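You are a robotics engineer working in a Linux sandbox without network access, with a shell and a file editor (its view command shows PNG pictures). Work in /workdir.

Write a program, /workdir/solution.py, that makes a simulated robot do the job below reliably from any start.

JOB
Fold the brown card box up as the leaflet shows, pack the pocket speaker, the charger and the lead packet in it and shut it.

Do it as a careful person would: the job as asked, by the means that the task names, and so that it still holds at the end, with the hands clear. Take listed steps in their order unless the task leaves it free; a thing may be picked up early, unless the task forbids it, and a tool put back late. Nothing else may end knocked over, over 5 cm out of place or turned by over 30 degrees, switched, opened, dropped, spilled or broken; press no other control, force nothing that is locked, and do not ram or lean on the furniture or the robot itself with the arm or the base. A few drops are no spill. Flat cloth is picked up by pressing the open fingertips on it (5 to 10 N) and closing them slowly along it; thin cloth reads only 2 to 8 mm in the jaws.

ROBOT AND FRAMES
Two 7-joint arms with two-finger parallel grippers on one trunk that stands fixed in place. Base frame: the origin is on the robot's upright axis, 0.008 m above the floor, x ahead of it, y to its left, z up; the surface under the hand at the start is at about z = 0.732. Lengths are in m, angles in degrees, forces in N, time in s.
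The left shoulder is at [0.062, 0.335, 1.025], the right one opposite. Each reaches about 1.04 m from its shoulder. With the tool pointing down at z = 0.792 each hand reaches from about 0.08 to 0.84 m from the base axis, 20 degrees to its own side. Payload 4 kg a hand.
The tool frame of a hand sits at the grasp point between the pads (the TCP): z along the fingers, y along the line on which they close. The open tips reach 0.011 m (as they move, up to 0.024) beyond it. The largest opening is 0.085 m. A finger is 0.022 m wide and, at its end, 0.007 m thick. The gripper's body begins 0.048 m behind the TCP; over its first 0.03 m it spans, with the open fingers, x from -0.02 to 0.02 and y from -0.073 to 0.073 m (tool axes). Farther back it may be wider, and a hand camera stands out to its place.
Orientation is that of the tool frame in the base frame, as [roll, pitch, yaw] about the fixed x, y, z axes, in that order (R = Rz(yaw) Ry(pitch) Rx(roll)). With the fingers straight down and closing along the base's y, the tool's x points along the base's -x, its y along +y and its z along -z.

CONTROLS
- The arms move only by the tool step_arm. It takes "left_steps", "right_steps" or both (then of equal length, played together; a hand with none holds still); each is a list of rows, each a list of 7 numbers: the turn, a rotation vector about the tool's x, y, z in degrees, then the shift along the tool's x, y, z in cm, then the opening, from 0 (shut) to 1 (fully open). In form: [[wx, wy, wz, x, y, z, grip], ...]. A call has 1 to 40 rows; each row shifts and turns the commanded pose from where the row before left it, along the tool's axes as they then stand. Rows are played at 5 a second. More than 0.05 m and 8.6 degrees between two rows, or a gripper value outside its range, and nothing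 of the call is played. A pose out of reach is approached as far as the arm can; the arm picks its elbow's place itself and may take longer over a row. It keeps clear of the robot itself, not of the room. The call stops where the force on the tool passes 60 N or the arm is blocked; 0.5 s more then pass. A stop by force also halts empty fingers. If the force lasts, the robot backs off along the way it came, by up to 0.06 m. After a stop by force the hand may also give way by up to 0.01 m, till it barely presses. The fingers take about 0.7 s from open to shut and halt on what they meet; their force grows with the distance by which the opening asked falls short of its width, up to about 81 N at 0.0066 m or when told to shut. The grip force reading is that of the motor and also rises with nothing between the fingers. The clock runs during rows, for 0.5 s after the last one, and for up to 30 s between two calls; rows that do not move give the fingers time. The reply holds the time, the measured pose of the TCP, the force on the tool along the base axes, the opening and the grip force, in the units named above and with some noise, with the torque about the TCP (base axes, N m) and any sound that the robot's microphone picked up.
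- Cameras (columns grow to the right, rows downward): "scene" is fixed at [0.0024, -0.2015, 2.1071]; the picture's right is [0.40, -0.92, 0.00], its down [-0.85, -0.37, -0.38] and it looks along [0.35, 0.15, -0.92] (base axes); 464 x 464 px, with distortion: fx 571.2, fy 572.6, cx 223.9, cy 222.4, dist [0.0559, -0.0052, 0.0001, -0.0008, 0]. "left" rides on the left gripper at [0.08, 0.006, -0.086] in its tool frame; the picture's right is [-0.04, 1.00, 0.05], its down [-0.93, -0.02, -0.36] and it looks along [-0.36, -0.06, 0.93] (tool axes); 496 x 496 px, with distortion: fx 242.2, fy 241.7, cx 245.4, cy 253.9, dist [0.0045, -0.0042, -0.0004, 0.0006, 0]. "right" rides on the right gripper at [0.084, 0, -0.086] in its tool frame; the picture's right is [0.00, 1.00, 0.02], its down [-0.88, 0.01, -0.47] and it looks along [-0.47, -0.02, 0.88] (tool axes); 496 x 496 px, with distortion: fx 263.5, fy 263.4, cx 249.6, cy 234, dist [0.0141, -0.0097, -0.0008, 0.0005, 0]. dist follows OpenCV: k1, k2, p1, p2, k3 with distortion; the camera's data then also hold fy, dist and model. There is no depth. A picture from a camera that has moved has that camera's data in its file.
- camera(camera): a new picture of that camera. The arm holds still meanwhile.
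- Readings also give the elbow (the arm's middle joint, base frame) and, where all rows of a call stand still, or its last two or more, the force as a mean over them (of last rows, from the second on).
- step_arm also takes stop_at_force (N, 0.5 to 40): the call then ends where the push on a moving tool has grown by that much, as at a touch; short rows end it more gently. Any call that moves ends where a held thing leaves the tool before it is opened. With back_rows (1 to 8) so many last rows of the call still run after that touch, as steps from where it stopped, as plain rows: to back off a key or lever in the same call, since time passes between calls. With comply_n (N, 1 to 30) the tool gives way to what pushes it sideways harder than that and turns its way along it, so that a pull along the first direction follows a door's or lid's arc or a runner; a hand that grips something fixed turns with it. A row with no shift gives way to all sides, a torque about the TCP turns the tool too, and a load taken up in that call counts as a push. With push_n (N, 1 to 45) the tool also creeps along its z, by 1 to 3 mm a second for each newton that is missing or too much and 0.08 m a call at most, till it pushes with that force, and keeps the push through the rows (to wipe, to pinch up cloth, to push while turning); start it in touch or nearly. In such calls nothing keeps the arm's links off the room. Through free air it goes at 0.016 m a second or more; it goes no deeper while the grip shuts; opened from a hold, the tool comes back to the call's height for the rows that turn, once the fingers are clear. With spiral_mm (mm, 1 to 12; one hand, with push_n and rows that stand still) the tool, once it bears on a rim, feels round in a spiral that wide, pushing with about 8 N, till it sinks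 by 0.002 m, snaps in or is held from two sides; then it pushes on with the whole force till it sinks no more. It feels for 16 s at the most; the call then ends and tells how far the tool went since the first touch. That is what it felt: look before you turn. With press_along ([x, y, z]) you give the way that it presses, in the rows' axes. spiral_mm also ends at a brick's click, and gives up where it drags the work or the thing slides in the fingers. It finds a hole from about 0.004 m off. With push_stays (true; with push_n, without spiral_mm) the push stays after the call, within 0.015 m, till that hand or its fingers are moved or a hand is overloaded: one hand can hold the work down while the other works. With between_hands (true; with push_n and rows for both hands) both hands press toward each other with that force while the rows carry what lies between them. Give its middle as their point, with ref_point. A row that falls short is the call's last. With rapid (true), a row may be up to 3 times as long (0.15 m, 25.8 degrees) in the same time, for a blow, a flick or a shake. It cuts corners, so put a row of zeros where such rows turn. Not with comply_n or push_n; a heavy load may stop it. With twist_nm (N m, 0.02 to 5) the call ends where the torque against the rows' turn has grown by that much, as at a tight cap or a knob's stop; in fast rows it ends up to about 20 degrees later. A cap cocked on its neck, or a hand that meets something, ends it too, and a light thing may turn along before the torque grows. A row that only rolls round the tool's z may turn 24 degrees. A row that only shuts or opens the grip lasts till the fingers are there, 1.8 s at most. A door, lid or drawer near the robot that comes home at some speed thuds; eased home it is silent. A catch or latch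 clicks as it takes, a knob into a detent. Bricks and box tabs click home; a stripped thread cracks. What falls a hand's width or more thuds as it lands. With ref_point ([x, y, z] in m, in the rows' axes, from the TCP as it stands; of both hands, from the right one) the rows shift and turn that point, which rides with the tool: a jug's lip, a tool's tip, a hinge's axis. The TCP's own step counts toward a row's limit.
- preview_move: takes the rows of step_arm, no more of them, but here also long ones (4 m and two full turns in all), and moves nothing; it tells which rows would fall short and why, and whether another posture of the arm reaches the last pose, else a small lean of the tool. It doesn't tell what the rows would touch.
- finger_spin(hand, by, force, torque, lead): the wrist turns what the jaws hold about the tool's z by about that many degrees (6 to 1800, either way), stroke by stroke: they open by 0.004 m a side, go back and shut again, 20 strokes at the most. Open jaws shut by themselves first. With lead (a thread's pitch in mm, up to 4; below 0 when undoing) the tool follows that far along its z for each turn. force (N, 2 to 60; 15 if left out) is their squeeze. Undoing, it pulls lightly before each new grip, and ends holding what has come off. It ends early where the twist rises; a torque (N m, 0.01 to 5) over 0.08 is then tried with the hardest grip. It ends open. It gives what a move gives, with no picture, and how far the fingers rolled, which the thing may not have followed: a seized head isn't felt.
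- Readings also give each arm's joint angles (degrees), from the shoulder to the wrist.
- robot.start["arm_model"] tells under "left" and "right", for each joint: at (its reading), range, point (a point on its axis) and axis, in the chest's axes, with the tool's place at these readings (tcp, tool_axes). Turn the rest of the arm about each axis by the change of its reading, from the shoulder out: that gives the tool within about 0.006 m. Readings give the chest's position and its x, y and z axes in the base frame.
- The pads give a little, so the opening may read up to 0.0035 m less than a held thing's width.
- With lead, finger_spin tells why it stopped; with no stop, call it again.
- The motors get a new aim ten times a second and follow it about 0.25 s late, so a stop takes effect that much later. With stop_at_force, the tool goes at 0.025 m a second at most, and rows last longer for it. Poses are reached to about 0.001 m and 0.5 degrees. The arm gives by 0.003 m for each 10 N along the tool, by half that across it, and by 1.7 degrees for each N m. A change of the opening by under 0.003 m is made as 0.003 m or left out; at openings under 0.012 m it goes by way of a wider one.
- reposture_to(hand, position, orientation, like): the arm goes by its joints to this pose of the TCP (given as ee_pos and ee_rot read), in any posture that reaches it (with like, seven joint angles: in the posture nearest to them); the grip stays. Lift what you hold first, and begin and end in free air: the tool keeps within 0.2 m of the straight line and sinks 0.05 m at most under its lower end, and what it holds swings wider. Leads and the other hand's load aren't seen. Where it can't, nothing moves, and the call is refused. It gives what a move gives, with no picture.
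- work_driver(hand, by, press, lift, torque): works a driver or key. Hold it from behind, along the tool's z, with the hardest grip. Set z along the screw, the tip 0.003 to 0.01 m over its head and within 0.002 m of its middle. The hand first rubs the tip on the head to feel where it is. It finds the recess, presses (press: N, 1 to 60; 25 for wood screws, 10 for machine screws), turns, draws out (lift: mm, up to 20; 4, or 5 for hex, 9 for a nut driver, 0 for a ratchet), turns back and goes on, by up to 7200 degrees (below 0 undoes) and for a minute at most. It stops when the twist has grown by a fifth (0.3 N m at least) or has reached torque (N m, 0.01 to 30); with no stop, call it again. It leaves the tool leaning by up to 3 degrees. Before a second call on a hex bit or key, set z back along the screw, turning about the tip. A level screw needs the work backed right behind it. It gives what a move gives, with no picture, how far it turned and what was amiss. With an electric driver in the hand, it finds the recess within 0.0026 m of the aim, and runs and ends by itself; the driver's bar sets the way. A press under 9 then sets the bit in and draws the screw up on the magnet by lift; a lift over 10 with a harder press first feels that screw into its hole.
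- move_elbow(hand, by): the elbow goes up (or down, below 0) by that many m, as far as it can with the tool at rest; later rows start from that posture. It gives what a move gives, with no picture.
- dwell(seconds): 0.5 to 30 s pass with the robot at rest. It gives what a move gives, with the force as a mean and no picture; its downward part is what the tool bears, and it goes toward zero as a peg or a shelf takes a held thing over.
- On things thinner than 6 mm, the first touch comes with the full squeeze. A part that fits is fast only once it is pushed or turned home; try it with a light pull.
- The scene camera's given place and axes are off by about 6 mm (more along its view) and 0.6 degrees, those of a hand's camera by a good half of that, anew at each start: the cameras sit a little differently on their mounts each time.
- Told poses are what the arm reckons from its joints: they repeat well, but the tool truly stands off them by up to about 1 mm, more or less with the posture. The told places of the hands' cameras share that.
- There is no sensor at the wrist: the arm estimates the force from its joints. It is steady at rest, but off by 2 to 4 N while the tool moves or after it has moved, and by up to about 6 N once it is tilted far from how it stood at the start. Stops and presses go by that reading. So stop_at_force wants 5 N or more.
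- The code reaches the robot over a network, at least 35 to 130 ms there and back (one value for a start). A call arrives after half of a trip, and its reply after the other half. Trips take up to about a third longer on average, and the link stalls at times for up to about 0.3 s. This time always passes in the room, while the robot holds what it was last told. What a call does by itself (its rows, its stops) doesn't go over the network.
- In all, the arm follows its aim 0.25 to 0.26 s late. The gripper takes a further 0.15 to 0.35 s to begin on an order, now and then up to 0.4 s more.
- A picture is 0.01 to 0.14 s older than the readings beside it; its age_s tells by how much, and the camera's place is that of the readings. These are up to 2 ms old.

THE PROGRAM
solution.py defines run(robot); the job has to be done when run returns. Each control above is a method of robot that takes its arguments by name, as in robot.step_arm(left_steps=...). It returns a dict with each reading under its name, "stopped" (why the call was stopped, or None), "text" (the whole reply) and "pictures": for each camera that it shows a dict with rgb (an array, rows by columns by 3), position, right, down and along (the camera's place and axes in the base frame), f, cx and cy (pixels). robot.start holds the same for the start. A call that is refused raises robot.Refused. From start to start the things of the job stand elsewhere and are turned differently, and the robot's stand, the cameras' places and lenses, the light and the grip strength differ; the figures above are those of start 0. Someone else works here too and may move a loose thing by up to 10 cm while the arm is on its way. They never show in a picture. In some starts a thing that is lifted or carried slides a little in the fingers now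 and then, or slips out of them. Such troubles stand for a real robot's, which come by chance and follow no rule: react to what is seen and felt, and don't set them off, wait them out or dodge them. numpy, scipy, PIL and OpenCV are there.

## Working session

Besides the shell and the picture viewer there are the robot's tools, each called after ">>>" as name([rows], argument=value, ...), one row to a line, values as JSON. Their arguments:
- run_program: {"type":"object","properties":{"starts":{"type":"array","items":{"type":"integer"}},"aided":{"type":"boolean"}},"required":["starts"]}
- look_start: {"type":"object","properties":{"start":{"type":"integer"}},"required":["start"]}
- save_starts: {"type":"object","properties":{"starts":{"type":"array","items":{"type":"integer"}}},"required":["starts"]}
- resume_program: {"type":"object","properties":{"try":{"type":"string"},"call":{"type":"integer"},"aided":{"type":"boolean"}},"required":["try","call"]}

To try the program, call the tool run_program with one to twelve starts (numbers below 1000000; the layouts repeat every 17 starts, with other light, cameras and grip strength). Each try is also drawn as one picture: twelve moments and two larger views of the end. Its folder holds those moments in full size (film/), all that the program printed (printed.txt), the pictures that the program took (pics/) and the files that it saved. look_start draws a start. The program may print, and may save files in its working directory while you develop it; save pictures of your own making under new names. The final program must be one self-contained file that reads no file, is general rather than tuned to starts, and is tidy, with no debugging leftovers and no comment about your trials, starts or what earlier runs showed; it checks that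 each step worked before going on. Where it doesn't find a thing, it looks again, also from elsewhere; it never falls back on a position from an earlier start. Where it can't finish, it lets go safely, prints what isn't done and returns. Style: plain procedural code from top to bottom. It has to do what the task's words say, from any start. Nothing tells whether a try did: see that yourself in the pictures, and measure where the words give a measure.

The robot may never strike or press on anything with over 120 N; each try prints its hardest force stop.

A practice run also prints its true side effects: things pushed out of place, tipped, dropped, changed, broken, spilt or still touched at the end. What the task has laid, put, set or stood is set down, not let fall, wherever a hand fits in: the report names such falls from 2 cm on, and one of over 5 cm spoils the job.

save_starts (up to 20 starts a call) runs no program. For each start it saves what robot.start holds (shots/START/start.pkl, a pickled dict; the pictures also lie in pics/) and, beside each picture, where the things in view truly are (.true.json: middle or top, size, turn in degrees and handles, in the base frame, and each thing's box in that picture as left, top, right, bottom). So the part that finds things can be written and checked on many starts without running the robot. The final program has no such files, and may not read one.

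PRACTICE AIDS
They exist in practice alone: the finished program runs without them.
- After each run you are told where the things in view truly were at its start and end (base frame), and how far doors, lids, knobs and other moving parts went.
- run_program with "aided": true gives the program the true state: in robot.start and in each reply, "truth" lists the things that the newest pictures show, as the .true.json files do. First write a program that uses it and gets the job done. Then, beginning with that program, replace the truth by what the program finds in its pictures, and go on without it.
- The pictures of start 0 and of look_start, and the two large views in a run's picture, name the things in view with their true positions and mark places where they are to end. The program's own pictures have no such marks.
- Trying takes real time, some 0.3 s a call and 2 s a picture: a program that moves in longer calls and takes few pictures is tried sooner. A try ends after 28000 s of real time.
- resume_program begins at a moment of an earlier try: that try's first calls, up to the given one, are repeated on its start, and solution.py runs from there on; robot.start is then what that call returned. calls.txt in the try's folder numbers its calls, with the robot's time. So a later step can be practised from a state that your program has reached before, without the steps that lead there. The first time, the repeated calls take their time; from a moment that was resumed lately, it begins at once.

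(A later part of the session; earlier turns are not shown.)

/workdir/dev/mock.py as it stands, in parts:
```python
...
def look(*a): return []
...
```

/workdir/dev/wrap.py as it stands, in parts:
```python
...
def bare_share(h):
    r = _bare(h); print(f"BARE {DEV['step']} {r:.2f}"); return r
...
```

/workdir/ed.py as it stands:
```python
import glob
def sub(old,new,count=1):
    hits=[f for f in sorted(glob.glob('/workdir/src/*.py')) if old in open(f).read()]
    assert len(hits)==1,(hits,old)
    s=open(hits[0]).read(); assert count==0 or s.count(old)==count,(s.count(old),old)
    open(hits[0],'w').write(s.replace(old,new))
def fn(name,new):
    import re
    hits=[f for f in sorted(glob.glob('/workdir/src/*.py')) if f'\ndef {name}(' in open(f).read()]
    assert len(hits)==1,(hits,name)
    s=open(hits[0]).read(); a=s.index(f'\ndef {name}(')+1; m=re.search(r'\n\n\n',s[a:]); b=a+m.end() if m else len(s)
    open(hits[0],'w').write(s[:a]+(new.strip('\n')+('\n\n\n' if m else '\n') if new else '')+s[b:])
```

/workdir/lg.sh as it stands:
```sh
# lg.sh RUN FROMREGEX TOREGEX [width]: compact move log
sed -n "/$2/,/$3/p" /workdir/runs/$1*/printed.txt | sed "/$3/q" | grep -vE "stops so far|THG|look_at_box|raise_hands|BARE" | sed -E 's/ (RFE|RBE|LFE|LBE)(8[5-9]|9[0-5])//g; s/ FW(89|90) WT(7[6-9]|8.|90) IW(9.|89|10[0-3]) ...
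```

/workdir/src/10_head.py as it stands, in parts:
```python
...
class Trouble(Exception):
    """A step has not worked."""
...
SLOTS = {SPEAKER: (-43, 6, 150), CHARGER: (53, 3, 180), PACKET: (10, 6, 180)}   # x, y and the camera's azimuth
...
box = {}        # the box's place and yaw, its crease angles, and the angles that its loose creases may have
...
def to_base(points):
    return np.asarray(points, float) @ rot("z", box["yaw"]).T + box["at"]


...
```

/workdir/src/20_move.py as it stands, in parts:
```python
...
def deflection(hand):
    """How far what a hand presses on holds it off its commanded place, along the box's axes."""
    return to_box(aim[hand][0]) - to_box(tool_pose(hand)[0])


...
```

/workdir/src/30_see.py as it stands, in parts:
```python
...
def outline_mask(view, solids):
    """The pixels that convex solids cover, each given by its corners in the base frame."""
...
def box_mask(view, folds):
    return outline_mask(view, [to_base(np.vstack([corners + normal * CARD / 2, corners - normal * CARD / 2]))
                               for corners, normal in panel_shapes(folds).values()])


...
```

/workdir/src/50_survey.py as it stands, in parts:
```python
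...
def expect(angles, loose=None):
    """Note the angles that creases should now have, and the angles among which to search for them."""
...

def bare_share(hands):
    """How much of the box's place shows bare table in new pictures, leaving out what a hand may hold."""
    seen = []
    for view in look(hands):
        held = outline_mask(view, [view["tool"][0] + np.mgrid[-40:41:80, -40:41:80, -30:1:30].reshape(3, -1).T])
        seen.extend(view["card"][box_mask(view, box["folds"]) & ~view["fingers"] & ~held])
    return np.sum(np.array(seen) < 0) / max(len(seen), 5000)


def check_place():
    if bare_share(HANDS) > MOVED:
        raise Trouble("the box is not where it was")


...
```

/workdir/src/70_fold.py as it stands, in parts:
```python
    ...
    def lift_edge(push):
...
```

View /workdir/tmp/b.png

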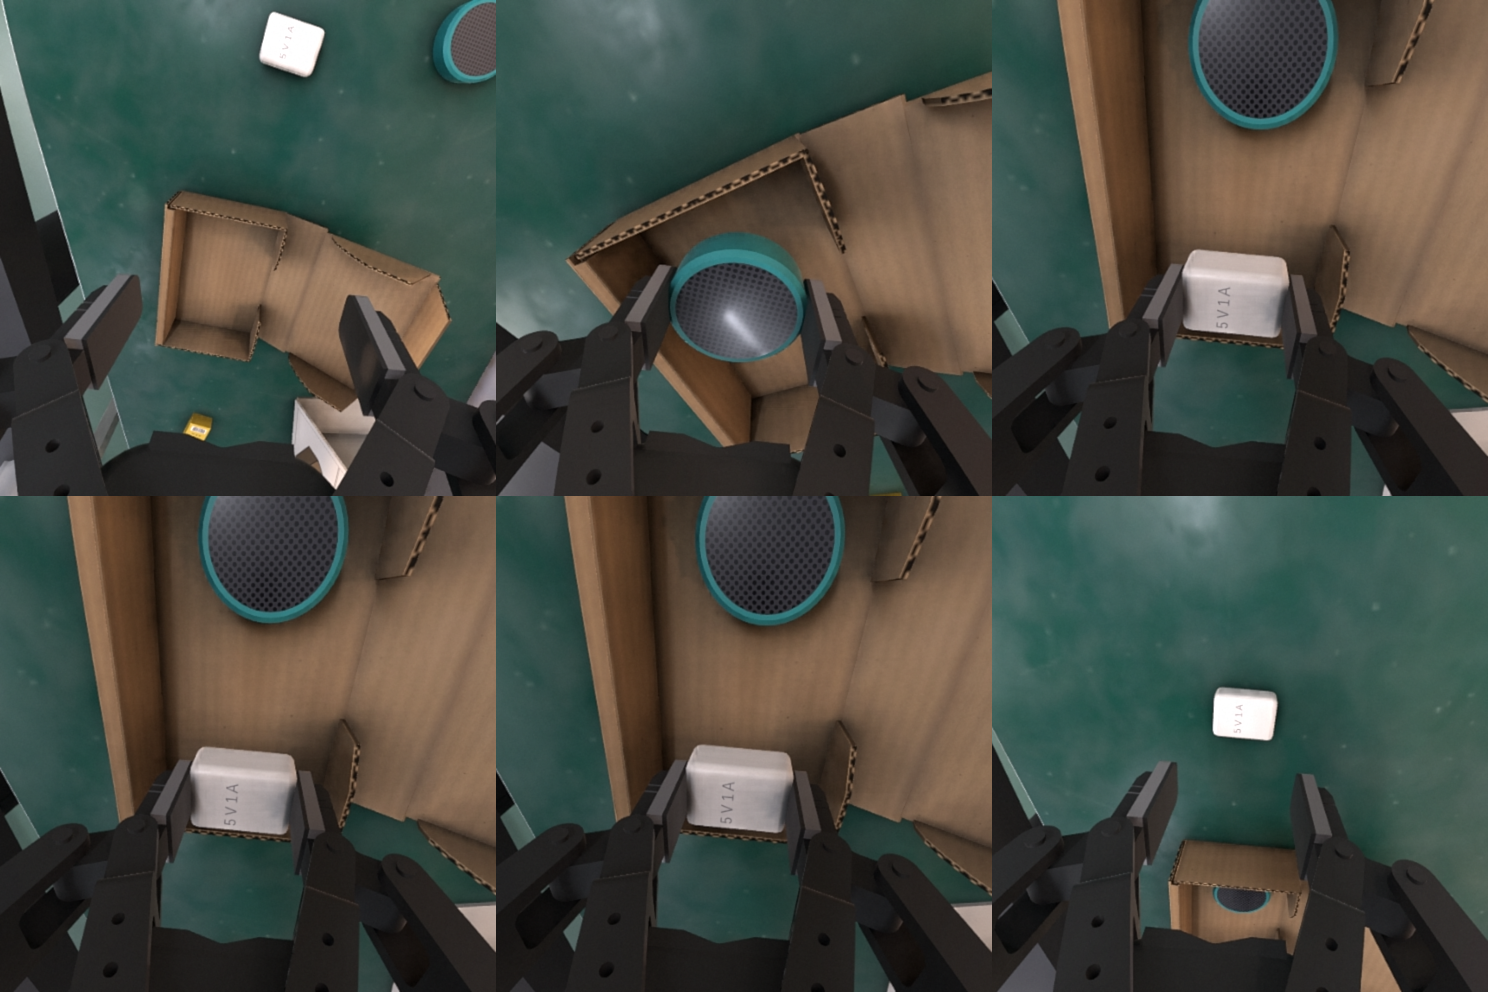

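```bash
cd /workdir && grep -n "MOVED" src/*.py; for r in runs/071* runs/067*; do echo $(basename $r) $(grep '^BARE' $r/printed.txt | awk '{printf "%s:%s ",$2,$3}'); done; cat src/30_see.py | sed -n 1,110p
```

```text
src/10_head.py:29:MOVED = 0.12    # the share of bare table in the box's place that shows it to have been moved
src/50_survey.py:66:        if fit_box(views + near, calibrate=True) > 0.7 and bare_share(HANDS) < MOVED:
src/50_survey.py:115:    if bare_share(HANDS) > MOVED:
src/60_things.py:138:    if bare_share([hand]) > MOVED or not set_down(hand, name, place, CARD):
071_start102 0:0.01 1:0.01 2:0.01 3:0.03 4:0.02 5:0.02 6:0.02 7:0.03 8:0.04 9:0.17 9:0.17 9:0.17
071_start104 0:0.01 1:0.01 2:0.01 3:0.02 4:0.01 5:0.00 6:0.00 7:0.01 8:0.00 9:0.05 10:0.06 11:0.02 11:0.04
071_start106 0:0.00 1:0.00 2:0.01 3:0.02 4:0.01 5:0.01 6:0.00 7:0.01 8:0.02 9:0.05 10:0.05 11:0.02 11:0.02
071_start107 0:0.00 1:0.00 1:0.00 2:0.00 3:0.02 4:0.02 5:0.01 6:0.00 7:0.00 8:0.02 9:0.04 10:0.04 11:0.04 11:0.03
071_start109 0:0.01 1:0.00 1:0.01 2:0.00 3:0.02 3:0.06 3:0.07
071_start110 0:0.01 1:0.00 2:0.01 3:0.01 4:0.00 5:0.00 6:0.00 7:0.01 8:0.00 9:0.05 10:0.06 11:0.01 11:0.02
071_start112 0:0.01 1:0.00 1:0.00 1:0.00 1:0.00 1:0.00 2:0.01 3:0.07 4:0.02 5:0.03 6:0.01 7:0.05 8:0.03 9:0.05 10:0.04 11:0.00 11:0.02
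071_start113 0:0.01 1:0.00 2:0.01 3:0.06 4:0.02 5:0.03 6:0.01 7:0.04 8:0.02 9:0.05 10:0.10 11:0.09 11:0.04
071_start114 0:0.00 1:0.00 2:0.00 3:0.04 4:0.01 5:0.01 6:0.01 7:0.02 8:0.03 9:0.06 10:0.02 11:0.01 11:0.02
071_start115 0:0.01 1:0.00 2:0.01 3:0.03 4:0.01 5:0.01 6:0.01 7:0.03 8:0.02 9:0.07 10:0.04 11:0.00 11:0.03
071_start116 0:0.01 1:0.00 2:0.01 3:0.03 4:0.01 5:0.01 6:0.00 7:0.03 8:0.00 9:0.05 10:0.02 11:0.02 11:0.04
071_start118 0:0.01 1:0.00 2:0.00 3:0.01 4:0.01 5:0.01 6:0.00 7:0.01 8:0.00 9:0.07 10:0.01 11:0.03 11:0.03
067_start100 0:0.00 1:0.00 2:0.00 3:0.04 4:0.00 5:0.01 6:0.00 7:0.03 8:0.01 9:0.05 10:0.04 11:0.00 11:0.01
067_start101 0:0.01 1:0.01 2:0.01 3:0.01 4:0.00 5:0.00 6:0.00 7:0.02 8:0.02 9:0.07 10:0.00 11:0.02 11:0.03
067_start68 0:0.00 1:0.00 2:0.01 3:0.04 4:0.02 5:0.02 6:0.01 7:0.04 8:0.04 9:0.08 10:0.01 11:0.00 11:0.03
067_start75 0:0.01 1:0.00 1:0.01 2:0.01 3:0.02 4:0.01 5:0.01 6:0.01 7:0.02 8:0.00 9:0.06 10:0.07 11:0.02 11:0.04
067_start76 0:0.01 1:0.00 2:0.00 3:0.04 4:0.01 5:0.01 6:0.00 7:0.00 8:0.01 9:0.10 10:0.06 11:0.05 11:0.02
067_start82 0:0.01 1:0.00 2:0.01 3:0.02 4:0.01 5:0.01 6:0.00 7:0.00 8:0.00 9:0.11 10:0.01 11:0.05 11:0.06 11:0.01 11:0.02
067_start86 0:0.00 1:0.00 2:0.01 3:0.01 4:0.01 5:0.00 6:0.00 7:0.02 8:0.02 9:0.02 10:0.05 11:0.01 11:0.01
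067_start87 0:0.01 1:0.00 2:0.01 3:0.03 4:0.01 5:0.01 6:0.00 7:0.02 8:0.00 9:0.06 10:0.05 11:0.03 11:0.03
067_start88 0:0.00 1:0.01 1:0.01 2:0.01 3:0.04 4:0.01 5:0.01 6:0.01 7:0.02 8:0.02 9:0.01 10:0.08 11:0.01 11:0.04
067_start90 0:0.00 1:0.01 1:0.01 2:0.00 3:0.02 4:0.01 5:0.01 6:0.00 7:0.01 8:0.00
067_start91 0:0.01 1:0.00 2:0.01 3:0.08 4:0.01 5:0.02 6:0.01 7:0.05 8:0.02 9:0.05 10:0.00 11:0.01 11:0.02
067_start94 0:0.01 1:0.00 1:0.00 2:0.01 3:0.04 4:0.01 5:0.02 6:0.01 7:0.03 8:0.02 9:0.02 10:0.08 11:0.04 11:0.02
# ---------------------------------------------------------------- pictures

def make_view(picture, hand, tool):
    """A hand camera's picture, white-balanced on the grey fingers, with its geometry."""
    view = {"hand": hand, "tool": tool, "size": picture["rgb"].shape[0], "told": np.array(picture["position"]) * 1000,
            "axes": np.array([picture["right"], picture["down"], picture["along"]]),
            "focal": vec(picture["f"], picture.get("fy", picture["f"])), "middle": vec(picture["cx"], picture["cy"]),
            "dist": picture.get("dist", np.zeros(5)), "rgb": picture["rgb"].astype(np.float32)}
    view["fingers"] = finger_mask(view)
    if eyes[hand]["gain"] is None:
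        grey = np.median(view["rgb"][ndimage.binary_erosion(view["fingers"], iterations=14)], axis=0) + 1
        eyes[hand]["gain"] = np.clip(grey[1] / grey, 0.75, 1.3).astype(np.float32)
    view["rgb"] = np.minimum(view["rgb"] * eyes[hand]["gain"], 255 * eyes[hand]["gain"].min())
    red, blue, _ = hues(cv2.GaussianBlur(view["rgb"], (0, 0), 1))
    brown = (red > 0.03) & (red - blue > 0.18) & (red - blue < 0.55 + 3 * red)
    view["card"] = (brown.astype(np.float32) - (red < GREENS[0])) * ~view["fingers"]
    view["red"] = red
    return view


def hues(rgb):
    """Redness, blueness and brightness, each as a logarithm."""
    logs = np.log(np.maximum(rgb, 0) + 4)
    return logs[..., 0] - logs[..., 1], logs[..., 2] - logs[..., 1], logs[..., 1]


def camera_place(view):
    return view["told"] + eyes[view["hand"]]["error"][:3] @ view["axes"]


def project(view, points):
    """The pixels at which points of the base frame show."""
    axes = Rotation.from_rotvec(eyes[view["hand"]]["error"][3:], degrees=True).as_matrix() @ view["axes"]
    local = (points - camera_place(view)) @ axes.T
    depth = np.maximum(local[..., 2], 5)
    x, y = local[..., 0] / depth, local[..., 1] / depth
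    k1, k2, p1, p2 = view["dist"][:4]
    r2 = np.minimum(x * x + y * y, 3)
    radial = 1 + k1 * r2 + k2 * r2 * r2 + 2 * (p1 * y + p2 * x)
    return np.stack([x * radial + p2 * r2, y * radial + p1 * r2], axis=-1) * view["focal"] + view["middle"]


def pixels(image, places, outside=0.0):
    return cv2.remap(image, places.astype(np.float32), None, cv2.INTER_LINEAR, borderValue=(outside,) * 3)


def outline_mask(view, solids):
    """The pixels that convex solids cover, each given by its corners in the base frame."""
    mask = np.zeros((view["size"], view["size"]), np.uint8)
    for corners in solids:
        hull = cv2.convexHull(np.round(project(view, corners) * 16).astype(np.int32))
        cv2.fillConvexPoly(mask, hull, 1, shift=4)
    return mask > 0


def finger_mask(view):
    """The pixels that the camera's own gripper covers."""
    place, axes, width = view["tool"]
    tip, gap = tip_length(width), width / 2
    parts = [(11, [(gap, tip), (gap + 13, tip - 5), (gap + 14, tip - 47), (gap, tip - 47)]),
             (17, [(gap + 2, tip - 40), (gap + 31, tip - 40), (66 + gap / 4, -63), (60, -80), (7, -80)]),
             (21, [(0, -45), (22, -45), (45, -70), (0, -80)])]
    solids = [np.array([(x, way * y, z) for x in (-half, half) for y, z in profile]) @ axes.T + place
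              for half, profile in parts for way in (-1, 1)]
    return ndimage.binary_dilation(outline_mask(view, solids), iterations=8)


def ground(middle, reach, step, height=0.0):
    """A square grid of points at a height over the table; rows run along x and columns along y."""
    offsets = np.arange(-reach, reach + step / 2, step)
    x, y = np.meshgrid(middle[0] + offsets, middle[1] + offsets, indexing="ij")
    return np.dstack([x, y, np.full_like(x, box["at"][2] + height, float)])


def box_mask(view, folds):
    return outline_mask(view, [to_base(np.vstack([corners + normal * CARD / 2, corners - normal * CARD / 2]))
                               for corners, normal in panel_shapes(folds).values()])


# ---------------------------------------------------------------- finding the box

def search_box(views, middle, reach, yaws):
    """Put the box where its outline matches the card in the pictures best."""
    step, half = 5, 300
    best = (-np.inf, *box["at"][:2], box["yaw"])
    maps = [pixels(view["card"], project(view, ground(middle, reach + half, step))) for view in views]
    for yaw in yaws:
        set_box(*middle[:2], yaw)
        score = 0
        for view, seen in zip(views, maps):
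            eye = camera_place(view) - box["at"]
            shape = np.zeros((2 * half // step + 1,) * 2, np.float32)
            for corners, _ in panel_shapes(box["folds"]).values():
                corners = to_base(corners) - box["at"]
                shadow = eye + (corners - eye) * eye[2] / np.maximum(eye[2] - corners[:, 2:], 20)
                cv2.fillPoly(shape, [np.round((shadow[:, 1::-1] + half) / step * 16).astype(np.int32)], 1, shift=4)
            near = cv2.dilate(shape, np.ones((9, 9)))
            score = score + cv2.matchTemplate(seen, 2 * shape - near, cv2.TM_CCORR)
        row, column = np.unravel_index(score.argmax(), score.shape)
        best = max(best, (score.max(), middle[0] - reach + row * step, middle[1] - reach + column * step, yaw))
    set_box(*best[1:])


def search_fold(views, panel, angles):
    """Set a crease to the angle at which the box covers the card in the pictures best."""
    def score(angle):
        folds = {**box["folds"], panel: angle}
        covered = [view["card"][box_mask(view, folds) & ~view["fingers"]] for view in views]
        return sum(card.sum() - 0.5 * np.sum(card == 0) for card in covered) - abs(angle - box["folds"][panel])
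```

```bash
cd /workdir && ./lg.sh 071_start109 'step 3' 'END' 175 | head -70; grep -n "def fold_side" -B75 -A32 src/70_fold.py
```

```text
== step 3 fold_side ('left',) call 139 t=265
LOC 142 [0.96] 426 231 258  RS81 0.1s
143 270 fold:1144 R[0 -1 13] e[0 0 1] F[-2 1 1] w0.0/41 L[-151 -1 8] e[0 1 0] F[-1 1 0] w0.0/39 |  
146 272 pin:1112 R[-3 0 7] e[3 0 -14] F[3 -1 20] w0.0/42 |  
147 273 bear:316 R[-6 1 8] e[5 -1 -26] F[6 -2 32] w0.0/42 |  
148 278 lift:1133 L[-143 4 1] e[12 0 -2] F[-20 1 1] w0.0/39 R[-1 0 8] e[6 -1 -26] F[6 -2 33] w0.0/42 |  
149 284 lift:1136 L[-124 3 26] e[1 1 -1] F[-3 0 -1] w0.0/39 R[0 0 8] e[5 -1 -26] F[6 -2 32] w0.0/42 |  
151 288 lift:1140 L[-150 3 27] e[-1 1 -1] F[0 -1 -1] w0.0/39 R[-1 0 8] e[6 -2 -26] F[5 -2 32] w0.0/42 |  
152 293 lift:1133 L[-137 3 1] e[9 1 -2] F[-18 1 2] w0.0/39 R[0 1 7] e[5 -3 -26] F[8 -1 34] w0.0/41 |  
153 299 lift:1136 L[-124 3 27] e[3 1 -2] F[-10 2 1] w0.0/39 R[0 2 7] e[5 -3 -26] F[8 -1 34] w0.0/42 |  
155 303 lift:1140 L[-150 2 27] e[-1 2 -1] F[-2 1 1] w0.0/39 R[-7 1 7] e[5 -3 -26] F[7 0 34] w0.0/41 |  
156 308 lift:1133 L[-135 3 5] e[12 1 -6] F[-22 0 11] w0.0/39 R[-6 2 7] e[4 -3 -26] F[8 -2 35] w0.0/41 |  
157 313 lift:1136 L[-120 1 24] e[2 3 0] F[-4 1 -1] w0.0/39 R[-7 2 7] e[4 -3 -26] F[7 -1 34] w0.0/41 |  
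159 319 lift:1140 L[-151 2 26] e[1 2 0] F[0 0 1] w0.0/39 R[-7 2 7] e[5 -3 -26] F[6 -1 34] w0.0/42 |  
the left side's edge does not come up; trying again
160 322 let:347 L[-152 0 86] e[1 2 0] F[-3 2 -1] w0.0/39 R[20 1 62] e[0 1 -1] F[-2 3 -2] w0.0/42 |  
LOC 164 [0.71, 0.7, 0.7, 0.7] 430 230 258  RS81 1.0s
165 329 fold:1144 R[0 -1 14] e[0 1 -1] F[-1 0 -1] w0.0/39 L[-152 -1 9] e[1 1 0] F[-3 1 2] w0.0/42 |  
168 331 pin:1112 R[-3 1 7] e[2 0 -14] F[4 1 19] w0.0/42 |  
169 332 bear:316 R[-6 2 7] e[5 -2 -27] F[8 -3 35] w0.0/42 |  
170 337 lift:1133 L[-135 3 1] e[4 1 -2] F[-8 1 3] w0.0/42 R[-1 0 7] e[6 -2 -27] F[7 -3 34] w0.0/42 |  
171 343 lift:1136 L[-125 2 25] e[1 2 0] F[-5 2 0] w0.0/42 R[-1 0 7] e[6 -2 -27] F[7 -3 34] w0.0/42 |  
173 346 lift:1140 L[-151 2 26] e[1 2 0] F[1 -2 0] w0.0/41 R[-10 0 7] e[6 -2 -27] F[6 -3 34] w0.0/42 |  
174 352 lift:1133 L[-132 2 3] e[5 2 -4] F[-10 0 7] w0.0/42 R[-10 0 7] e[6 -2 -27] F[6 -2 34] w0.0/42 |  
175 357 lift:1136 L[-122 1 24] e[1 3 0] F[-6 1 0] w0.0/42 R[-10 0 7] e[6 -2 -27] F[6 -2 34] w0.0/41 |  
177 362 lift:1140 L[-151 1 26] e[1 2 0] F[-1 1 0] w0.0/42 R[-10 1 7] e[6 -2 -27] F[6 -2 34] w0.0/42 |  
178 368 lift:1133 L[-130 1 4] e[7 3 -5] F[-9 1 12] w0.0/42 R[-11 1 7] e[7 -3 -27] F[5 -2 34] w0.0/42 |  
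179 373 lift:1136 L[-121 0 23] e[3 3 0] F[-3 2 -1] w0.0/42 R[-11 1 7] e[7 -3 -27] F[6 -2 34] w0.0/42 |  
181 378 lift:1140 L[-153 1 25] e[2 3 1] F[-1 -1 2] w0.0/42 R[-11 1 7] e[7 -3 -27] F[5 -2 34] w0.0/42 |  
the left side's edge does not come up; trying again
182 382 let:347 L[-155 -2 85] e[2 3 1] F[0 0 0] w0.0/41 R[16 -1 61] e[0 1 0] F[-3 1 -1] w0.0/40 |  
LOC 186 [0.71, 0.7, 0.64, 0.7] 434 235 259  RS81 1.0s
187 390 fold:1144 R[1 0 14] e[-1 0 0] F[-1 1 0] w0.0/40 L[-152 -1 7] e[1 1 1] F[-2 0 -2] w0.0/27 |  
190 391 pin:1112 R[-3 2 8] e[3 -2 -14] F[3 -2 19] w0.0/42 |  
191 393 bear:316 R[-6 3 7] e[5 -3 -27] F[7 -1 37] w0.0/42 |  
192 398 lift:1133 L[-134 3 1] e[3 1 -1] F[-6 0 6] w0.0/28 R[-1 0 7] e[6 -3 -27] F[6 -2 37] w0.0/42 |  
193 403 lift:1136 L[-126 2 25] e[2 2 0] F[-5 -1 0] w0.0/27 R[-1 0 7] e[6 -3 -27] F[5 -1 37] w0.0/42 |  
195 407 lift:1140 L[-151 2 25] e[1 2 1] F[-1 1 0] w0.0/28 R[-11 1 7] e[6 -3 -27] F[5 -1 37] w0.0/42 |  
196 412 lift:1133 L[-132 2 3] e[6 2 -4] F[-10 -1 11] w0.0/27 R[-11 1 7] e[6 -4 -27] F[4 -1 36] w0.0/42 |  
197 418 lift:1136 L[-122 1 24] e[1 3 1] F[-3 0 -1] w0.0/27 R[-12 1 7] e[6 -4 -27] F[5 -1 37] w0.0/41 |  
199 422 lift:1140 L[-151 1 26] e[1 3 0] F[-2 0 1] w0.0/28 R[-12 1 7] e[7 -4 -27] F[4 -1 37] w0.0/42 |  
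200 428 lift:1133 L[-130 1 4] e[7 3 -5] F[-10 -1 15] w0.0/27 R[-12 1 7] e[7 -4 -27] F[4 -1 36] w0.0/42 |  
201 433 lift:1136 L[-121 0 23] e[2 4 1] F[-3 1 -2] w0.0/28 R[-12 1 7] e[7 -4 -27] F[4 -1 36] w0.0/42 |  
203 439 lift:1140 L[-153 0 25] e[2 3 2] F[0 1 1] w0.0/28 R[-12 1 7] e[7 -4 -27] F[4 -1 36] w0.0/42 |  
Stopped, as the left side's edge does not come up. Not done: folding the left side, folding the right ears, folding the left ears, folding and locking the front wall, folding 
204 442 let:347 L[-155 -3 83] e[2 3 1] F[-2 0 0] w0.0/27 R[15 1 60] e[0 -1 1] F[-2 1 0] w0.0/39 |  
END 205 t=444  
1-# ---------------------------------------------------------------- bringing the blank round
2-
3-def slide_blank(route):
4-    """Slide the flat blank along a route with the shut fingers of each hand in one of its notches."""
5-    def in_notch(hand, height, step=40):
6-        way = SIDE[hand] * facing
7-        point = (way * NOTCH[0], NOTCH[1])
8-        if room("edge", to_base((*point, 0))) < 15:
9-            height = max(height, 0.7)
10-        return spot((*point, height), pointing(90 + 90 * way), 0, step)
11-
12-    def apart(hand):
13-        place, axes, width, step = in_notch(hand, 100)
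14-        return vec(place[0], to_base((0, NOTCH[1], 0))[1] - 140 * SIDE[hand], place[2]), axes, width, step
15-
16-    facing = -np.sign(sin((route[0][2] + route[-1][2]) / 2))
17-    glide({hand: [apart(hand), in_notch(hand, 60), in_notch(hand, 12, 20)] for hand in HANDS})
18-    check_place()
19-    move({hand: [in_notch(hand, -1.5, 4)] for hand in HANDS})
20-    for leg in np.array_split(route, len(route) // 12 + 1):
21-        if max(fingertips(hand)[2] for hand in HANDS) > CARD - 0.8:
22-            break
23-        paths = {hand: [] for hand in HANDS}
24-        for pose in leg:
25-            set_box(*pose)
26-            for hand in HANDS:
27-                paths[hand].append(in_notch(hand, -1.5, 8))
28-        move(paths)
29-    glide({hand: [in_notch(hand, 60, 20), apart(hand)] for hand in HANDS})
30-
31-
32-def bring_blank():
33-    """Slide and turn the blank to where it is folded."""
34-    goal = plan_work_pose()
35-    for _ in range(12):
36-        inspect_box()
37-        if np.linalg.norm(box["at"][:2] - goal[:2]) < 15 and abs(wrap(box["yaw"] - goal[2])) < 6:
38-            return
39-        route = plan_route(goal)
40-        if clear_away(route):
41-            continue
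42-        half_turns = np.floor(route[:, 2] / 180)
43-        if sin(route[0][2]) > sin(10):
44-            route = route[:np.argmax(half_turns != half_turns[0]) + 1]
45-        slide_blank(route)
46-    raise Trouble("the blank can't be brought round")
47-
48-
49-def prepare():
50-    """Measure the box and see that nothing lies where the fingers will come."""
51-    for _ in range(5):
52-        inspect_box()
53-        if not clear_away([box_pose()]):
54-            return
55-    raise Trouble("the things stay in the way")
56-
57-
58-# ---------------------------------------------------------------- sides and ears
59-
60-def over_base(hand, x, z, step=40):
61-    return spot((x, 0, z), pointing(outward(hand), 25, outward(hand)), 0, step)
62-
63-
64-def pin_base(hand, x, force):
65-    """Press the base down with the shut fingertips.
66-
67-    On a slippery table the box goes along with them as the arm gives sideways.
68-    """
69-    check_place()
70-    move({hand: [over_base(hand, x, -7, 5)]})
71-    bear_down(hand, force)
72-    box["at"] = to_base(-deflection(hand) * (1, 1, 0))
73-
74-
75:def fold_side(hand):
76-    """Lift a side's edge, get under it and bend it well past upright, so that it stays up."""
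77-    def pad(x, z, step=40, lean=0, turn=0):
78-        axes = pointing(outward(hand) + SIDE[hand] * turn, lean, outward(hand))
79-        return spot((SIDE[hand] * (86.5 + x + 4.5 * sin(turn)), 0, z), axes, 0, step, (-11, 0, 0))
80-
81-    def on_edge(angle, push, lift):
82-        give = vec(-push * cos(angle) - lift * sin(angle), lift * cos(angle) - push * sin(angle)) / (1.15, 2.6)
83-        return pad(45 * cos(angle) + 1.5 * sin(angle) + give[0], 1.5 + 45 * sin(angle) - 1.5 * cos(angle) + give[1],
84-                   1.3, turn=20)
85-
86-    def on_face(angle, radius=35, gap=1.5, step=8):
87-        return pad(radius * cos(angle) + gap * sin(angle), 1.5 + radius * sin(angle) - gap * cos(angle), step,
88-                   np.clip((angle - 60) / 2, 0, 25))
89-
90-    def lift_edge(push):
91-        move({hand: [pad(55, 8, 12, turn=20), pad(53.5, -1, 5, turn=20), on_edge(0, push, -2.5)]})
92-        x, _, z = fingertips(hand)
93-        slid_to = to_base((x - SIDE[hand] * 143.5, 0, 0)) if z < CARD - 1 else box["at"]
94-        move({hand: [on_edge(angle, push, 0) for angle in range(0, 41, 8)]})
95-        wait(1)
96-        lifted = abs(deflection(hand)[0]) > 3
97-        box["at"] = slid_to
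98-        move({hand: [on_edge(40, 0, 0), pad(52, 26, 8, turn=20)]})
99-        return lifted
100-
101-    prepare()
102-    glide({OTHER[hand]: [over_base(OTHER[hand], 0, z) for z in (75, 14)], hand: [pad(53.5, 75), pad(53.5, 8)]})
103-    pin_base(OTHER[hand], 0, 37)
104-    if box["folds"][hand + " side"] < 10 and not any(lift_edge(push) for push in (15, 19, 23)):
105-        raise Trouble(f"the {hand} side's edge does not come up")
106-    expect({hand + " side": 75}, range(0, 91, 10))
107-    move({hand: [pad(49.5, 2, 12), on_face(3, 40, 0, 4), on_face(10, 35, 0, 4)]
```

```bash
cd /workdir && cat tmp/l.py; python3 tmp/l.py 071 | cut -c1-200; python3 tmp/l.py 067 | cut -c1-200; sed -n 107,118p src/70_fold.py; grep -n "def locate_box" -A28 src/*.py
```

```text
import glob,re,sys
for pre in sys.argv[1:]:
  for f in sorted(glob.glob(f'runs/{pre}*/printed.txt')):
    L=[l for l in open(f) if 'lift_edge:' in l]; s=f[5:8]+f[14:16]
    for a,b in zip(L[::3],L[1::3]):
        h=re.search(r' ([LR])\[',a)[1]; F=re.search(r'F\[(\S+) \S+ (\S+)\]',a); z=re.search(r' [LR]\[\S+ \S+ (\S+)\]',a)[1]; m=re.search(h+r'S(\d+)',b)
        s+=f" | {h} z{z} F{F[1].strip('-')},{F[2]} d{re.search(r'err.-?([^ ]+)',a)[1]} >{m[1] if m else 0}"
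    print(s)
06710 | R z0 F15,6 d0.6 >34 | L z0 F20,4 d1.1 >39
06710 | R z0 F17,7 d0.0 >33 | L z0 F19,2 d0.5 >37
06768 | R z1 F13,9 d3.6 >0 | R z1 F17,11 d3.7 >30 | L z0 F17,0 d1.5 >7 | L z0 F17,2 d4.6 >45
06775 | R z1 F17,8 d0.7 >32 | L z1 F20,2 d1.6 >39
06776 | R z1 F15,9 d0.8 >36 | L z0 F20,3 d0.7 >38
06782 | R z0 F16,4 d0.3 >36 | L z0 F21,6 d0.2 >36
06786 | R z1 F16,6 d0.1 >34 | L z0 F19,3 d1.6 >38
06787 | R z0 F17,4 d0.3 >36 | L z1 F20,5 d1.1 >38
06788 | R z1 F18,11 d0.6 >33 | L z0 F23,2 d0.5 >39
06790 | R z1 F17,4 d1.1 >35 | L z0 F21,5 d2.9 >40
06791 | R z1 F17,10 d0.1 >32 | L z0 F20,2 d0.3 >39
06794 | R z0 F22,10 d1.5 >35 | L z0 F18,4 d0.1 >38
    move({hand: [pad(49.5, 2, 12), on_face(3, 40, 0, 4), on_face(10, 35, 0, 4)]
          + [on_face(angle) for angle in (*range(20, 121, 10), 128, 134, 137)]})
    wait(7)
    glide({hand: [on_face(angle, 37, step=12) for angle in (120, 100, 80, 60)] + [pad(28.5, 75)]})
    check_folds([hand + " side"], 60)


def fold_ears(hand):
    """Sweep the two ears of a raised side inward, well past square."""
    def on_ear(end, angle, z=16, gap=0, step=14):
        along, behind = vec(-way * sin(angle), end * cos(angle)), vec(way * cos(angle), end * sin(angle))
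        finger = max(abs(behind) @ (11, 5), abs(behind) @ (8, 12))
src/30_see.py:179:def locate_box(views):
src/30_see.py-180-    """Measure the box's pose and its loose creases, searching around where it was. Tells whether it was found."""
src/30_see.py-181-    pose, folds = box_pose(), dict(box["folds"])
src/30_see.py-182-    halfway = {panel: np.median(angles) for panel, angles in box["loose"].items()}
src/30_see.py-183-    results = []
src/30_see.py-184-    for guess, searches in (({}, [(0, 0)]), ({}, [(130, 40)]), (halfway, [(150, 40), (40, 10)]),
src/30_see.py-185-                            ({}, [(250, 180), (40, 10)])):
src/30_see.py-186-        box["folds"].update(guess)
src/30_see.py-187-        for reach, turn in searches:
src/30_see.py-188-            if reach:
src/30_see.py-189-                search_box(views, box_pose(), reach, box["yaw"] + np.arange(-turn, turn + 1, 5))
src/30_see.py-190-            for panel, angles in box["loose"].items():
src/30_see.py-191-                search_fold(views, panel, angles)
src/30_see.py-192-        results.append((fit_box(views, list(box["loose"])), box_pose(), box["folds"]))
src/30_see.py-193-        set_box(*pose)
src/30_see.py-194-        box["folds"] = dict(folds)
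src/30_see.py-195-        if results[-1][0] > 0.75:
src/30_see.py-196-            break
src/30_see.py-197-    share, pose, folds = max(results, key=lambda result: result[0])
src/30_see.py-198-    if share > 0.45:
src/30_see.py-199-        set_box(*pose)
src/30_see.py-200-        box["folds"] = folds
src/30_see.py-201-    return share > 0.45
src/30_see.py-202-
src/30_see.py-203-Traceback (most recent call last):
  File "/workdir/tmp/l.py", line 7, in <module>
    s+=f" | {h} z{z} F{F[1].strip('-')},{F[2]} d{re.search(r'err.-?([^ ]+)',a)[1]} >{m[1] if m else 0}"
                                                 ~~~~~~~~~~~~~~~~~~~~~~~~~~~~~^^^
TypeError: 'NoneType' object is not subscriptable
```

```bash
cd /workdir && for r in runs/071* runs/067* runs/066*; do echo $(basename $r) $(grep 'lift_edge:' $r/printed.txt | awk 'NR%3==2' | sed -E 's/^\. [0-9]+ [0-9]+ lift_edge:[0-9]+ ([LR])\[([^]]*)\] e\[([^]]*)\] F\[([^]]*)\].*/\1(\2|e\3|F\4)/' | head -4); done | cut -c1-170
```

```text
071_start102 R(135 4 25|e-10 -0 1|F14 1 4) L(-132 4 29|e8 -0 -4|F-16 1 8)
071_start104 R(134 4 27|e-10 0 -2|F15 -0 6) L(-134 4 27|e10 0 -1|F-14 1 5)
071_start106 R(133 3 28|e-9 1 -2|F12 1 4) L(-135 3 27|e10 0 -2|F-15 0 9)
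071_start107 R(134 3 27|e-9 1 -1|F12 1 4) L(-135 3 28|e11 0 -2|F-16 -1 7)
071_start109 R(125 3 25|e-1 1 0|F0 0 0) R(132 4 23|e-10 0 2|F13 1 4) R(128 3 23|e-9 0 1|F11 1 3) L(-124 3 26|e1 1 -1|F-3 0 -1)
071_start110 R(124 2 25|e-1 1 0|F0 -1 -1) R(127 3 27|e-6 1 -2|F7 0 4) L(-134 4 27|e10 -0 -1|F-16 -0 4)
071_start112 R(136 4 26|e-12 -0 -0|F15 -1 4) L(-124 3 25|e0 0 1|F1 0 1) L(-125 3 25|e4 1 -1|F-6 -1 2)
071_start113 R(135 4 26|e-10 -1 0|F16 1 5) L(-132 3 29|e8 1 -3|F-15 -1 7)
071_start114 R(134 3 27|e-10 1 -1|F15 -2 6) L(-133 3 28|e9 1 -2|F-16 0 5)
071_start115 R(134 4 25|e-10 -0 1|F14 -5 3) L(-133 3 29|e9 1 -4|F-15 1 7)
071_start116 R(133 4 28|e-9 0 -2|F14 2 5) L(-134 4 28|e10 0 -2|F-17 1 7)
071_start118 R(135 3 26|e-11 1 -1|F16 0 6) L(-133 3 28|e9 0 -2|F-17 2 7)
067_start100 R(134 3 26|e-10 0 -0|F13 -0 4) L(-133 3 29|e9 1 -3|F-15 0 8)
067_start101 R(134 3 25|e-10 0 1|F14 2 3) L(-132 3 28|e8 1 -2|F-14 0 5)
067_start68 R(124 2 26|e-0 2 -0|F-1 3 2) R(133 4 23|e-11 -1 2|F14 1 5) L(-124 2 26|e-0 2 -0|F-1 2 -2) L(-125 3 26|e4 1 -2|F-8 3 1)
067_start75 R(133 4 24|e-9 -0 1|F16 3 1) L(-133 4 29|e9 -0 -3|F-16 1 5)
067_start76 R(135 3 27|e-10 0 -2|F13 -3 7) L(-135 3 28|e10 0 -2|F-16 -2 7)
067_start82 R(134 3 27|e-9 1 -1|F15 1 5) L(-135 3 27|e11 0 -1|F-18 1 6)
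067_start86 R(135 3 26|e-10 0 -1|F13 -0 4) L(-134 4 28|e10 0 -2|F-12 -1 6)
067_start87 R(133 3 27|e-9 1 -2|F12 0 4) L(-134 3 28|e10 1 -2|F-16 0 5)
067_start88 R(134 5 25|e-10 -1 1|F16 1 4) L(-132 3 28|e8 0 -3|F-16 -0 8)
067_start90 R(133 3 27|e-9 0 -1|F13 1 5) L(-135 3 29|e10 1 -3|F-16 3 8)
067_start91 R(135 4 24|e-11 -0 1|F13 1 4) L(-132 3 29|e8 0 -3|F-12 0 5)
067_start94 R(136 5 26|e-11 -1 -0|F16 -3 6) L(-132 4 28|e8 0 -3|F-15 2 6)
066_start68 R(124 3 25|e-0 0 0|F0 1 1) R(134 5 23|e-12 -1 2|F15 0 6) L(-123 3 26|e-1 1 -0|F-0 1 -1) L(-121 1 26|e-0 2 -1|F-1 1 -1)
066_start70
066_start71 R(135 4 26|e-11 -0 -1|F14 -1 4) L(-132 3 29|e7 0 -4|F-17 -0 8)
066_start72 R(133 3 27|e-9 0 -1|F12 -1 6) L(-134 4 28|e10 -0 -2|F-14 -1 8)
066_start73 R(133 4 27|e-9 -0 -1|F13 2 5) L(-134 4 28|e10 -0 -2|F-15 0 6)
066_start75 R(134 4 25|e-10 -1 1|F16 1 3) L(-133 4 30|e9 0 -5|F-15 -1 7)
066_start76 R(135 4 27|e-11 -0 -2|F13 -3 6) L(-133 3 27|e9 1 -2|F-14 -1 5)
066_start78 R(134 5 26|e-10 -1 -0|F13 0 4) L(-133 4 30|e9 -0 -4|F-16 -2 7)
066_start79 R(135 4 25|e-10 -1 1|F15 1 7) L(-133 3 30|e8 1 -4|F-19 -1 6)
066_start80 R(135 4 26|e-10 -0 -1|F16 1 6) L(-134 4 28|e9 0 -2|F-16 0 5)
066_start81 R(134 5 25|e-10 -1 1|F14 0 5) L(-134 4 30|e9 0 -4|F-14 -1 7)
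066_start82
```

```bash
cd /workdir && cat > tmp/e.py <<'E'
from ed import *
sub('lifted = abs(deflection(hand)[0]) > 3','lifted = abs(deflection(hand)[0]) > 2.3')
sub('''    if box["folds"][hand + " side"] < 10 and not any(lift_edge(push) for push in (15, 19, 23)):
        raise Trouble(f"the {hand} side's edge does not come up")
''','''    if box["folds"][hand + " side"] < 10 and not any(lift_edge(push) for push in (15, 19, 23)):
        expect({hand + " side": 0}, range(0, 91, 10))
        raise Trouble(f"the {hand} side's edge does not come up")
''')
fn('bare_share','''def bare_share(hands):
    """How much of the box's place shows bare table in new pictures.

    The speaker is as green as the table, so its place in the box and what a hand may hold are left out.
    """
    block = np.mgrid[-36:37:72, -36:37:72, -30:1:30].reshape(3, -1).T
    packed = to_base(block + (*SLOTS["pocket speaker"][:2], 30))
    seen = []
    for view in look(hands):
        left_out = view["fingers"] | outline_mask(view, [view["tool"][0] + 1.1 * block, packed])
        seen.extend(view["card"][box_mask(view, box["folds"]) & ~left_out])
    return np.sum(np.array(seen) < 0) / max(len(seen), 5000)
''')
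E
PYTHONPATH=. python3 tmp/e.py; cat src/10_head.py | sed -n 1,75p; cat dev/wrap.py
```

```text
"""Fold the card box, pack the speaker, the charger and the lead packet, and shut it.

Lengths are in mm and angles in degrees. The box frame has its origin on the table under the
middle of the box's base, x toward its right side, y toward its lid and z up.
"""
import contextlib
import re

import cv2
import numpy as np
from scipy import ndimage
from scipy.optimize import least_squares
from scipy.spatial.transform import Rotation


class Trouble(Exception):
    """A step has not worked."""


LEFT, RIGHT = "left", "right"
HANDS = (LEFT, RIGHT)
SIDE = {LEFT: -1, RIGHT: 1}
OTHER = {LEFT: RIGHT, RIGHT: LEFT}
SHOULDER = {LEFT: np.array([62.0, 335, 1025]), RIGHT: np.array([62.0, -335, 1025])}
WRIST_NEAREST, WRIST_REACH = 260.0, 720.0   # from the shoulder
WRIST_HEIGHT = 333.0  # over the fingertips
OPEN = 85.0
CARD = 3.0
MOVED = 0.12    # the share of bare table in the box's place that shows it to have been moved
GREENS = (-0.09, -0.15, -0.22)  # rednesses under which a pixel counts as table: in glare, and with a colour cast
CLEAR = 190.0   # the height at which the fingertips pass over the box
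SPEAKER, CHARGER, PACKET = THINGS = ("pocket speaker", "charger", "lead packet")
THING_HEIGHT = 20.0
GRIP_HEIGHT, CARRY_HEIGHT = 7.0, 64.0   # of the fingertips, on a lying thing and over the box's walls
GRIPS = {SPEAKER: (2.8, 10), CHARGER: (2.8, 10), PACKET: (0.9, 1.3)}   # the jaws' bite and force; the packet crushes
SLOTS = {SPEAKER: (-43, 6, 150), CHARGER: (53, 3, 180), PACKET: (10, 6, 180)}   # x, y and the camera's azimuth


def mirrored(outline):
    return [(-x, y) for x, y in reversed(outline)]


def symmetric(half):
    return half + mirrored(half)


# Each panel of the flat blank: the panel it hangs on, the way it points, its crease's distance
# from the middle and its anticlockwise outline.
PANELS = {
    "base": (None, (0, 1), 0, symmetric([(86.5, -56.5), (86.5, 56.5)])),
    "front wall": ("base", (0, -1), 56.5, symmetric([(88.2, -101.9), (88.2, -56.5)])),
    "wall top": ("front wall", (0, -1), 101.9, symmetric([(83.4, -108.5), (83.4, -101.9)])),
    "inner wall": ("wall top", (0, -1), 108.5, symmetric(
        [(29.5, -151), (33, -154), (63, -154), (66.5, -151), (81, -151), (83.8, -108.5)])),
    "back wall": ("base", (0, 1), 56.5, symmetric([(86, 56.5), (86, 101.6)])),
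    "lid": ("back wall", (0, 1), 101.6, symmetric([(81.9, 101.6), (81.9, 204.7)])),
    "flap": ("lid", (0, 1), 204.7, symmetric([(76.3, 204.7), (64.8, 240.3)])),
}
for flank, turned in ((RIGHT, list), (LEFT, mirrored)):
    PANELS[flank + " side"] = ("base", (SIDE[flank], 0), 86.5, turned(
        [(86.5, -53.2), (131.4, -53.2), (131.4, 53.2), (86.5, 53.2)]))
    PANELS[flank + " front ear"] = (flank + " side", (0, -1), 53.2, turned(
        [(90, -53.2), (90, -111), (119.7, -111), (129.5, -91.5), (129.5, -53.2)]))
    PANELS[flank + " back ear"] = (flank + " side", (0, 1), 53.2, turned(
        [(90, 53.2), (129.5, 53.2), (129.5, 85), (119.7, 104.8), (90, 104.8)]))
    PANELS[flank + " wing"] = ("lid", (SIDE[flank], 0), 81.9, turned(
        [(81.9, 107.5), (93, 111.3), (103.3, 121.5), (118.3, 147), (118.3, 183), (81.9, 196.8)]))

BLANK_MIDDLE = (0, 44, 0)
WALLS = (86, 55)        # how far the walls stand from the middle
NOTCH = (115, 113.5)    # where a fingertip fits between a back ear and a wing
# Outlines in the box frame: the flat blank, what the fingers need of the table, and what the hands need over it.
BLANK = symmetric([(0, -154), (81, -154), (105, -125), (131, -95), (131, -30), (131, 30), (131, 90), (125, 140),
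                   (118, 185), (92, 213), (65, 241), (0, 241)])
FINGER_ROOM = symmetric([(20, -180), (85, -155), (142, -105), (165, -15), (165, 15), (142, 100), (120, 185), (65, 241)])


# ================= development wrapper
import pickle, copy, base64, sys, time, traceback
np.set_printoptions(suppress=True, linewidth=200, precision=1)
DEV = {"calls": 0, "truth": {}, "pics": [], "states": []}
_ask, _locate, _move, _find, _fit, _persist = ask, locate_box, move, find_things, fit_box, persist
def _short(n): return ''.join(w[0] for w in n.upper().split()) if ' ' in n else n.upper()[:3]
def _state(): return copy.deepcopy(dict(aim=aim, eyes=eyes, box=box, things=things))
def _caller():
    f = sys._getframe(2)
    while f.f_code.co_name in ('glide', 'look', 'look_from', '<listcomp>', 'carry', 'wait'): f = f.f_back
    return f"{f.f_code.co_name}:{f.f_lineno}"
def ask(control, **kw):
    DEV["calls"] += 1
    r = _ask(control, **kw)
    for t in r.get("truth") or []: DEV["truth"][t["name"].replace("brown card box ", "").replace("lid wing", "wing").replace("lid flap", "flap")] = t
    extra = [l for l in r['text'].split('\n') if not l.startswith(('clock', 'left_', 'right_', 'chest', 'left joints', 'right joints', 'taken', 'head', 'stops so far')) and 'as much as was asked' not in l]
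    for h in HANDS:
        if np.linalg.norm(r.get(h + '_force', 0)) > 47: extra.append(f"FORCE {h} {r[h + '_force']} step {DEV.get('step')}")
    if extra: print('>>', DEV["calls"], extra)
    if control == "camera":
        p = dict(r["pictures"][kw["camera"]]); p.pop("rgb")
        DEV["pics"].append(dict(p, hand=kw["camera"], tool=tool_pose(kw["camera"]) if kw["camera"] in HANDS else None, call=DEV["calls"], tag=_caller(), step=DEV.get("step"), state=_state(), truth=dict(DEV["truth"])))
    return r
def _f(v): return ' '.join(f'{x:.0f}' for x in v)
def _tb():
    b = DEV["truth"].get("brown card box")
    return f"err[{' '.join(f'{x:.1f}' for x in to_box(np.array(b['centre']) * 1000) - (0, 0, 1.5))} {wrap(b['yaw'] - box['yaw']):.1f}] t{b['tilt']}" if b else ''
def _tf(): return ' '.join(f"{_short(n)}{DEV['truth'][n]['now']:.0f}" for n in PANELS if n in DEV['truth'] and abs(DEV['truth'][n].get('now', 0)) > 0.5)
def move(paths, **kw):
    tag = _caller()
    try: return _move(paths, **kw)
    finally:
        s = f". {DEV['calls']} {reading['clock']:.0f} {tag}"
        for h in [*paths] + [h for h in HANDS if h not in paths and np.linalg.norm(reading[h + '_force']) > 10]:
            R = rot('z', -box['yaw'])
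            s += f" {h[0].upper()}[{_f(fingertips(h))}] e[{_f(R @ (aim[h][0] - tool_pose(h)[0]))}] F[{_f(R @ np.array(reading[h + '_force']))}] w{opening(h):.1f}/{reading[h + '_grasp_force']:.0f}"
        print(s, '|', _tf(), _tb())
def fit_box(*a, **k):
    DEV["share"] = _fit(*a, **k); DEV.setdefault("shares", []).append(round(float(DEV["share"]), 2)); return DEV["share"]
def locate_box(views):
    DEV["shares"] = []; t = time.process_time(); ok = _locate(views); T = DEV["truth"]
    print(f"LOC {DEV['calls']} {DEV['shares']} {_f(box_pose())} {_tb()}", ' '.join(f"{_short(n)}{box['folds'][n]:.0f}" + (f"/{T[n]['now']:.0f}" if n in T else '') for n in PANELS if n in box['loose'] or n in T and abs(T[n]['now'] - box['folds'][n]) > 11), f"{time.process_time() - t:.1f}s")
    if "brown card box" in T and T["brown card box"]['centre'][2] < 0.5: raise RuntimeError('box on floor')
    if CHEAT and "brown card box" in T:
        b = T["brown card box"]
        if not ok or np.linalg.norm(to_box(np.array(b['centre']) * 1000)[:2]) > 4: set_box(b['centre'][0] * 1000, b['centre'][1] * 1000, b['yaw']); print('CHEAT pose')
        for n in box["loose"]:
            if n not in T: continue
            now = T[n]['now'] + (T['wall top']['now'] - box['folds']['wall top'] if n == 'inner wall' and 'wall top' in T else 0)
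            if abs(now - box['folds'][n]) > 14: box['folds'][n] = now; print('CHEAT', n)
        return True
    return ok
_bare = bare_share
def bare_share(h):
    r = _bare(h); print(f"BARE {DEV['step']} {r:.2f}"); return r
def find_things(*a):
    F = _find(*a); s = f"THG {DEV['calls']}"
    for n, x in F.items():
        T = DEV["truth"].get(n); s += f" | {n[:3]} {_f(x['at'])} {x['width']:.0f}x{x['length']:.0f}"
        if T: s += ' e %.1f %.1f l%.1f a%.0f' % (*(x['at'] - np.array(T['centre'][:2]) * 1000), x['length'] - T['size'][1] * 1000, 0 if x['heading'] is None else wrap(x['heading'] - T['yaw'] - 90, 0, 180))
    print(s); return F
def persist(step, *a):
    DEV["step"] = [j[1:] for j in ALL].index((step, *a))
    print(f"== step {DEV['step']} {step.__name__} {a} call {DEV['calls']} t={reading['clock']:.0f}")
    DEV["states"].append(dict(_state(), step=DEV["step"], call=DEV["calls"]))
    return _persist(step, *a)
_begin, _run, ALL = begin, run, list(JOB)
def begin(robot):
    _begin(robot)
    if RESUME:
        import zlib
        S = min(pickle.loads(zlib.decompress(base64.b64decode(RESUME))), key=lambda S: sum(np.linalg.norm(S["aim"][h][0] - aim[h][0]) for h in HANDS)); DEV["calls"] = S["call"]
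        for k in ("aim", "eyes", "box", "things", "table"): globals()[k].update(S[k])
        for k in table: table[k] = table[k].astype(float)
def run(robot):
    JOB[:] = ALL[FIRST:LAST]
    try: _run(robot)
    except Exception: print(traceback.format_exc())
    finally:
        DEV["states"].append(dict(_state(), step=DEV.get("step", 0) + 1, call=DEV["calls"]))
        pickle.dump(dict(DEV, table=table), open("dev.pkl", "wb"))
        print("END", DEV['calls'], f"t={reading['clock']:.0f}", _tf(), _tb()); print(' ' * 3000)
```

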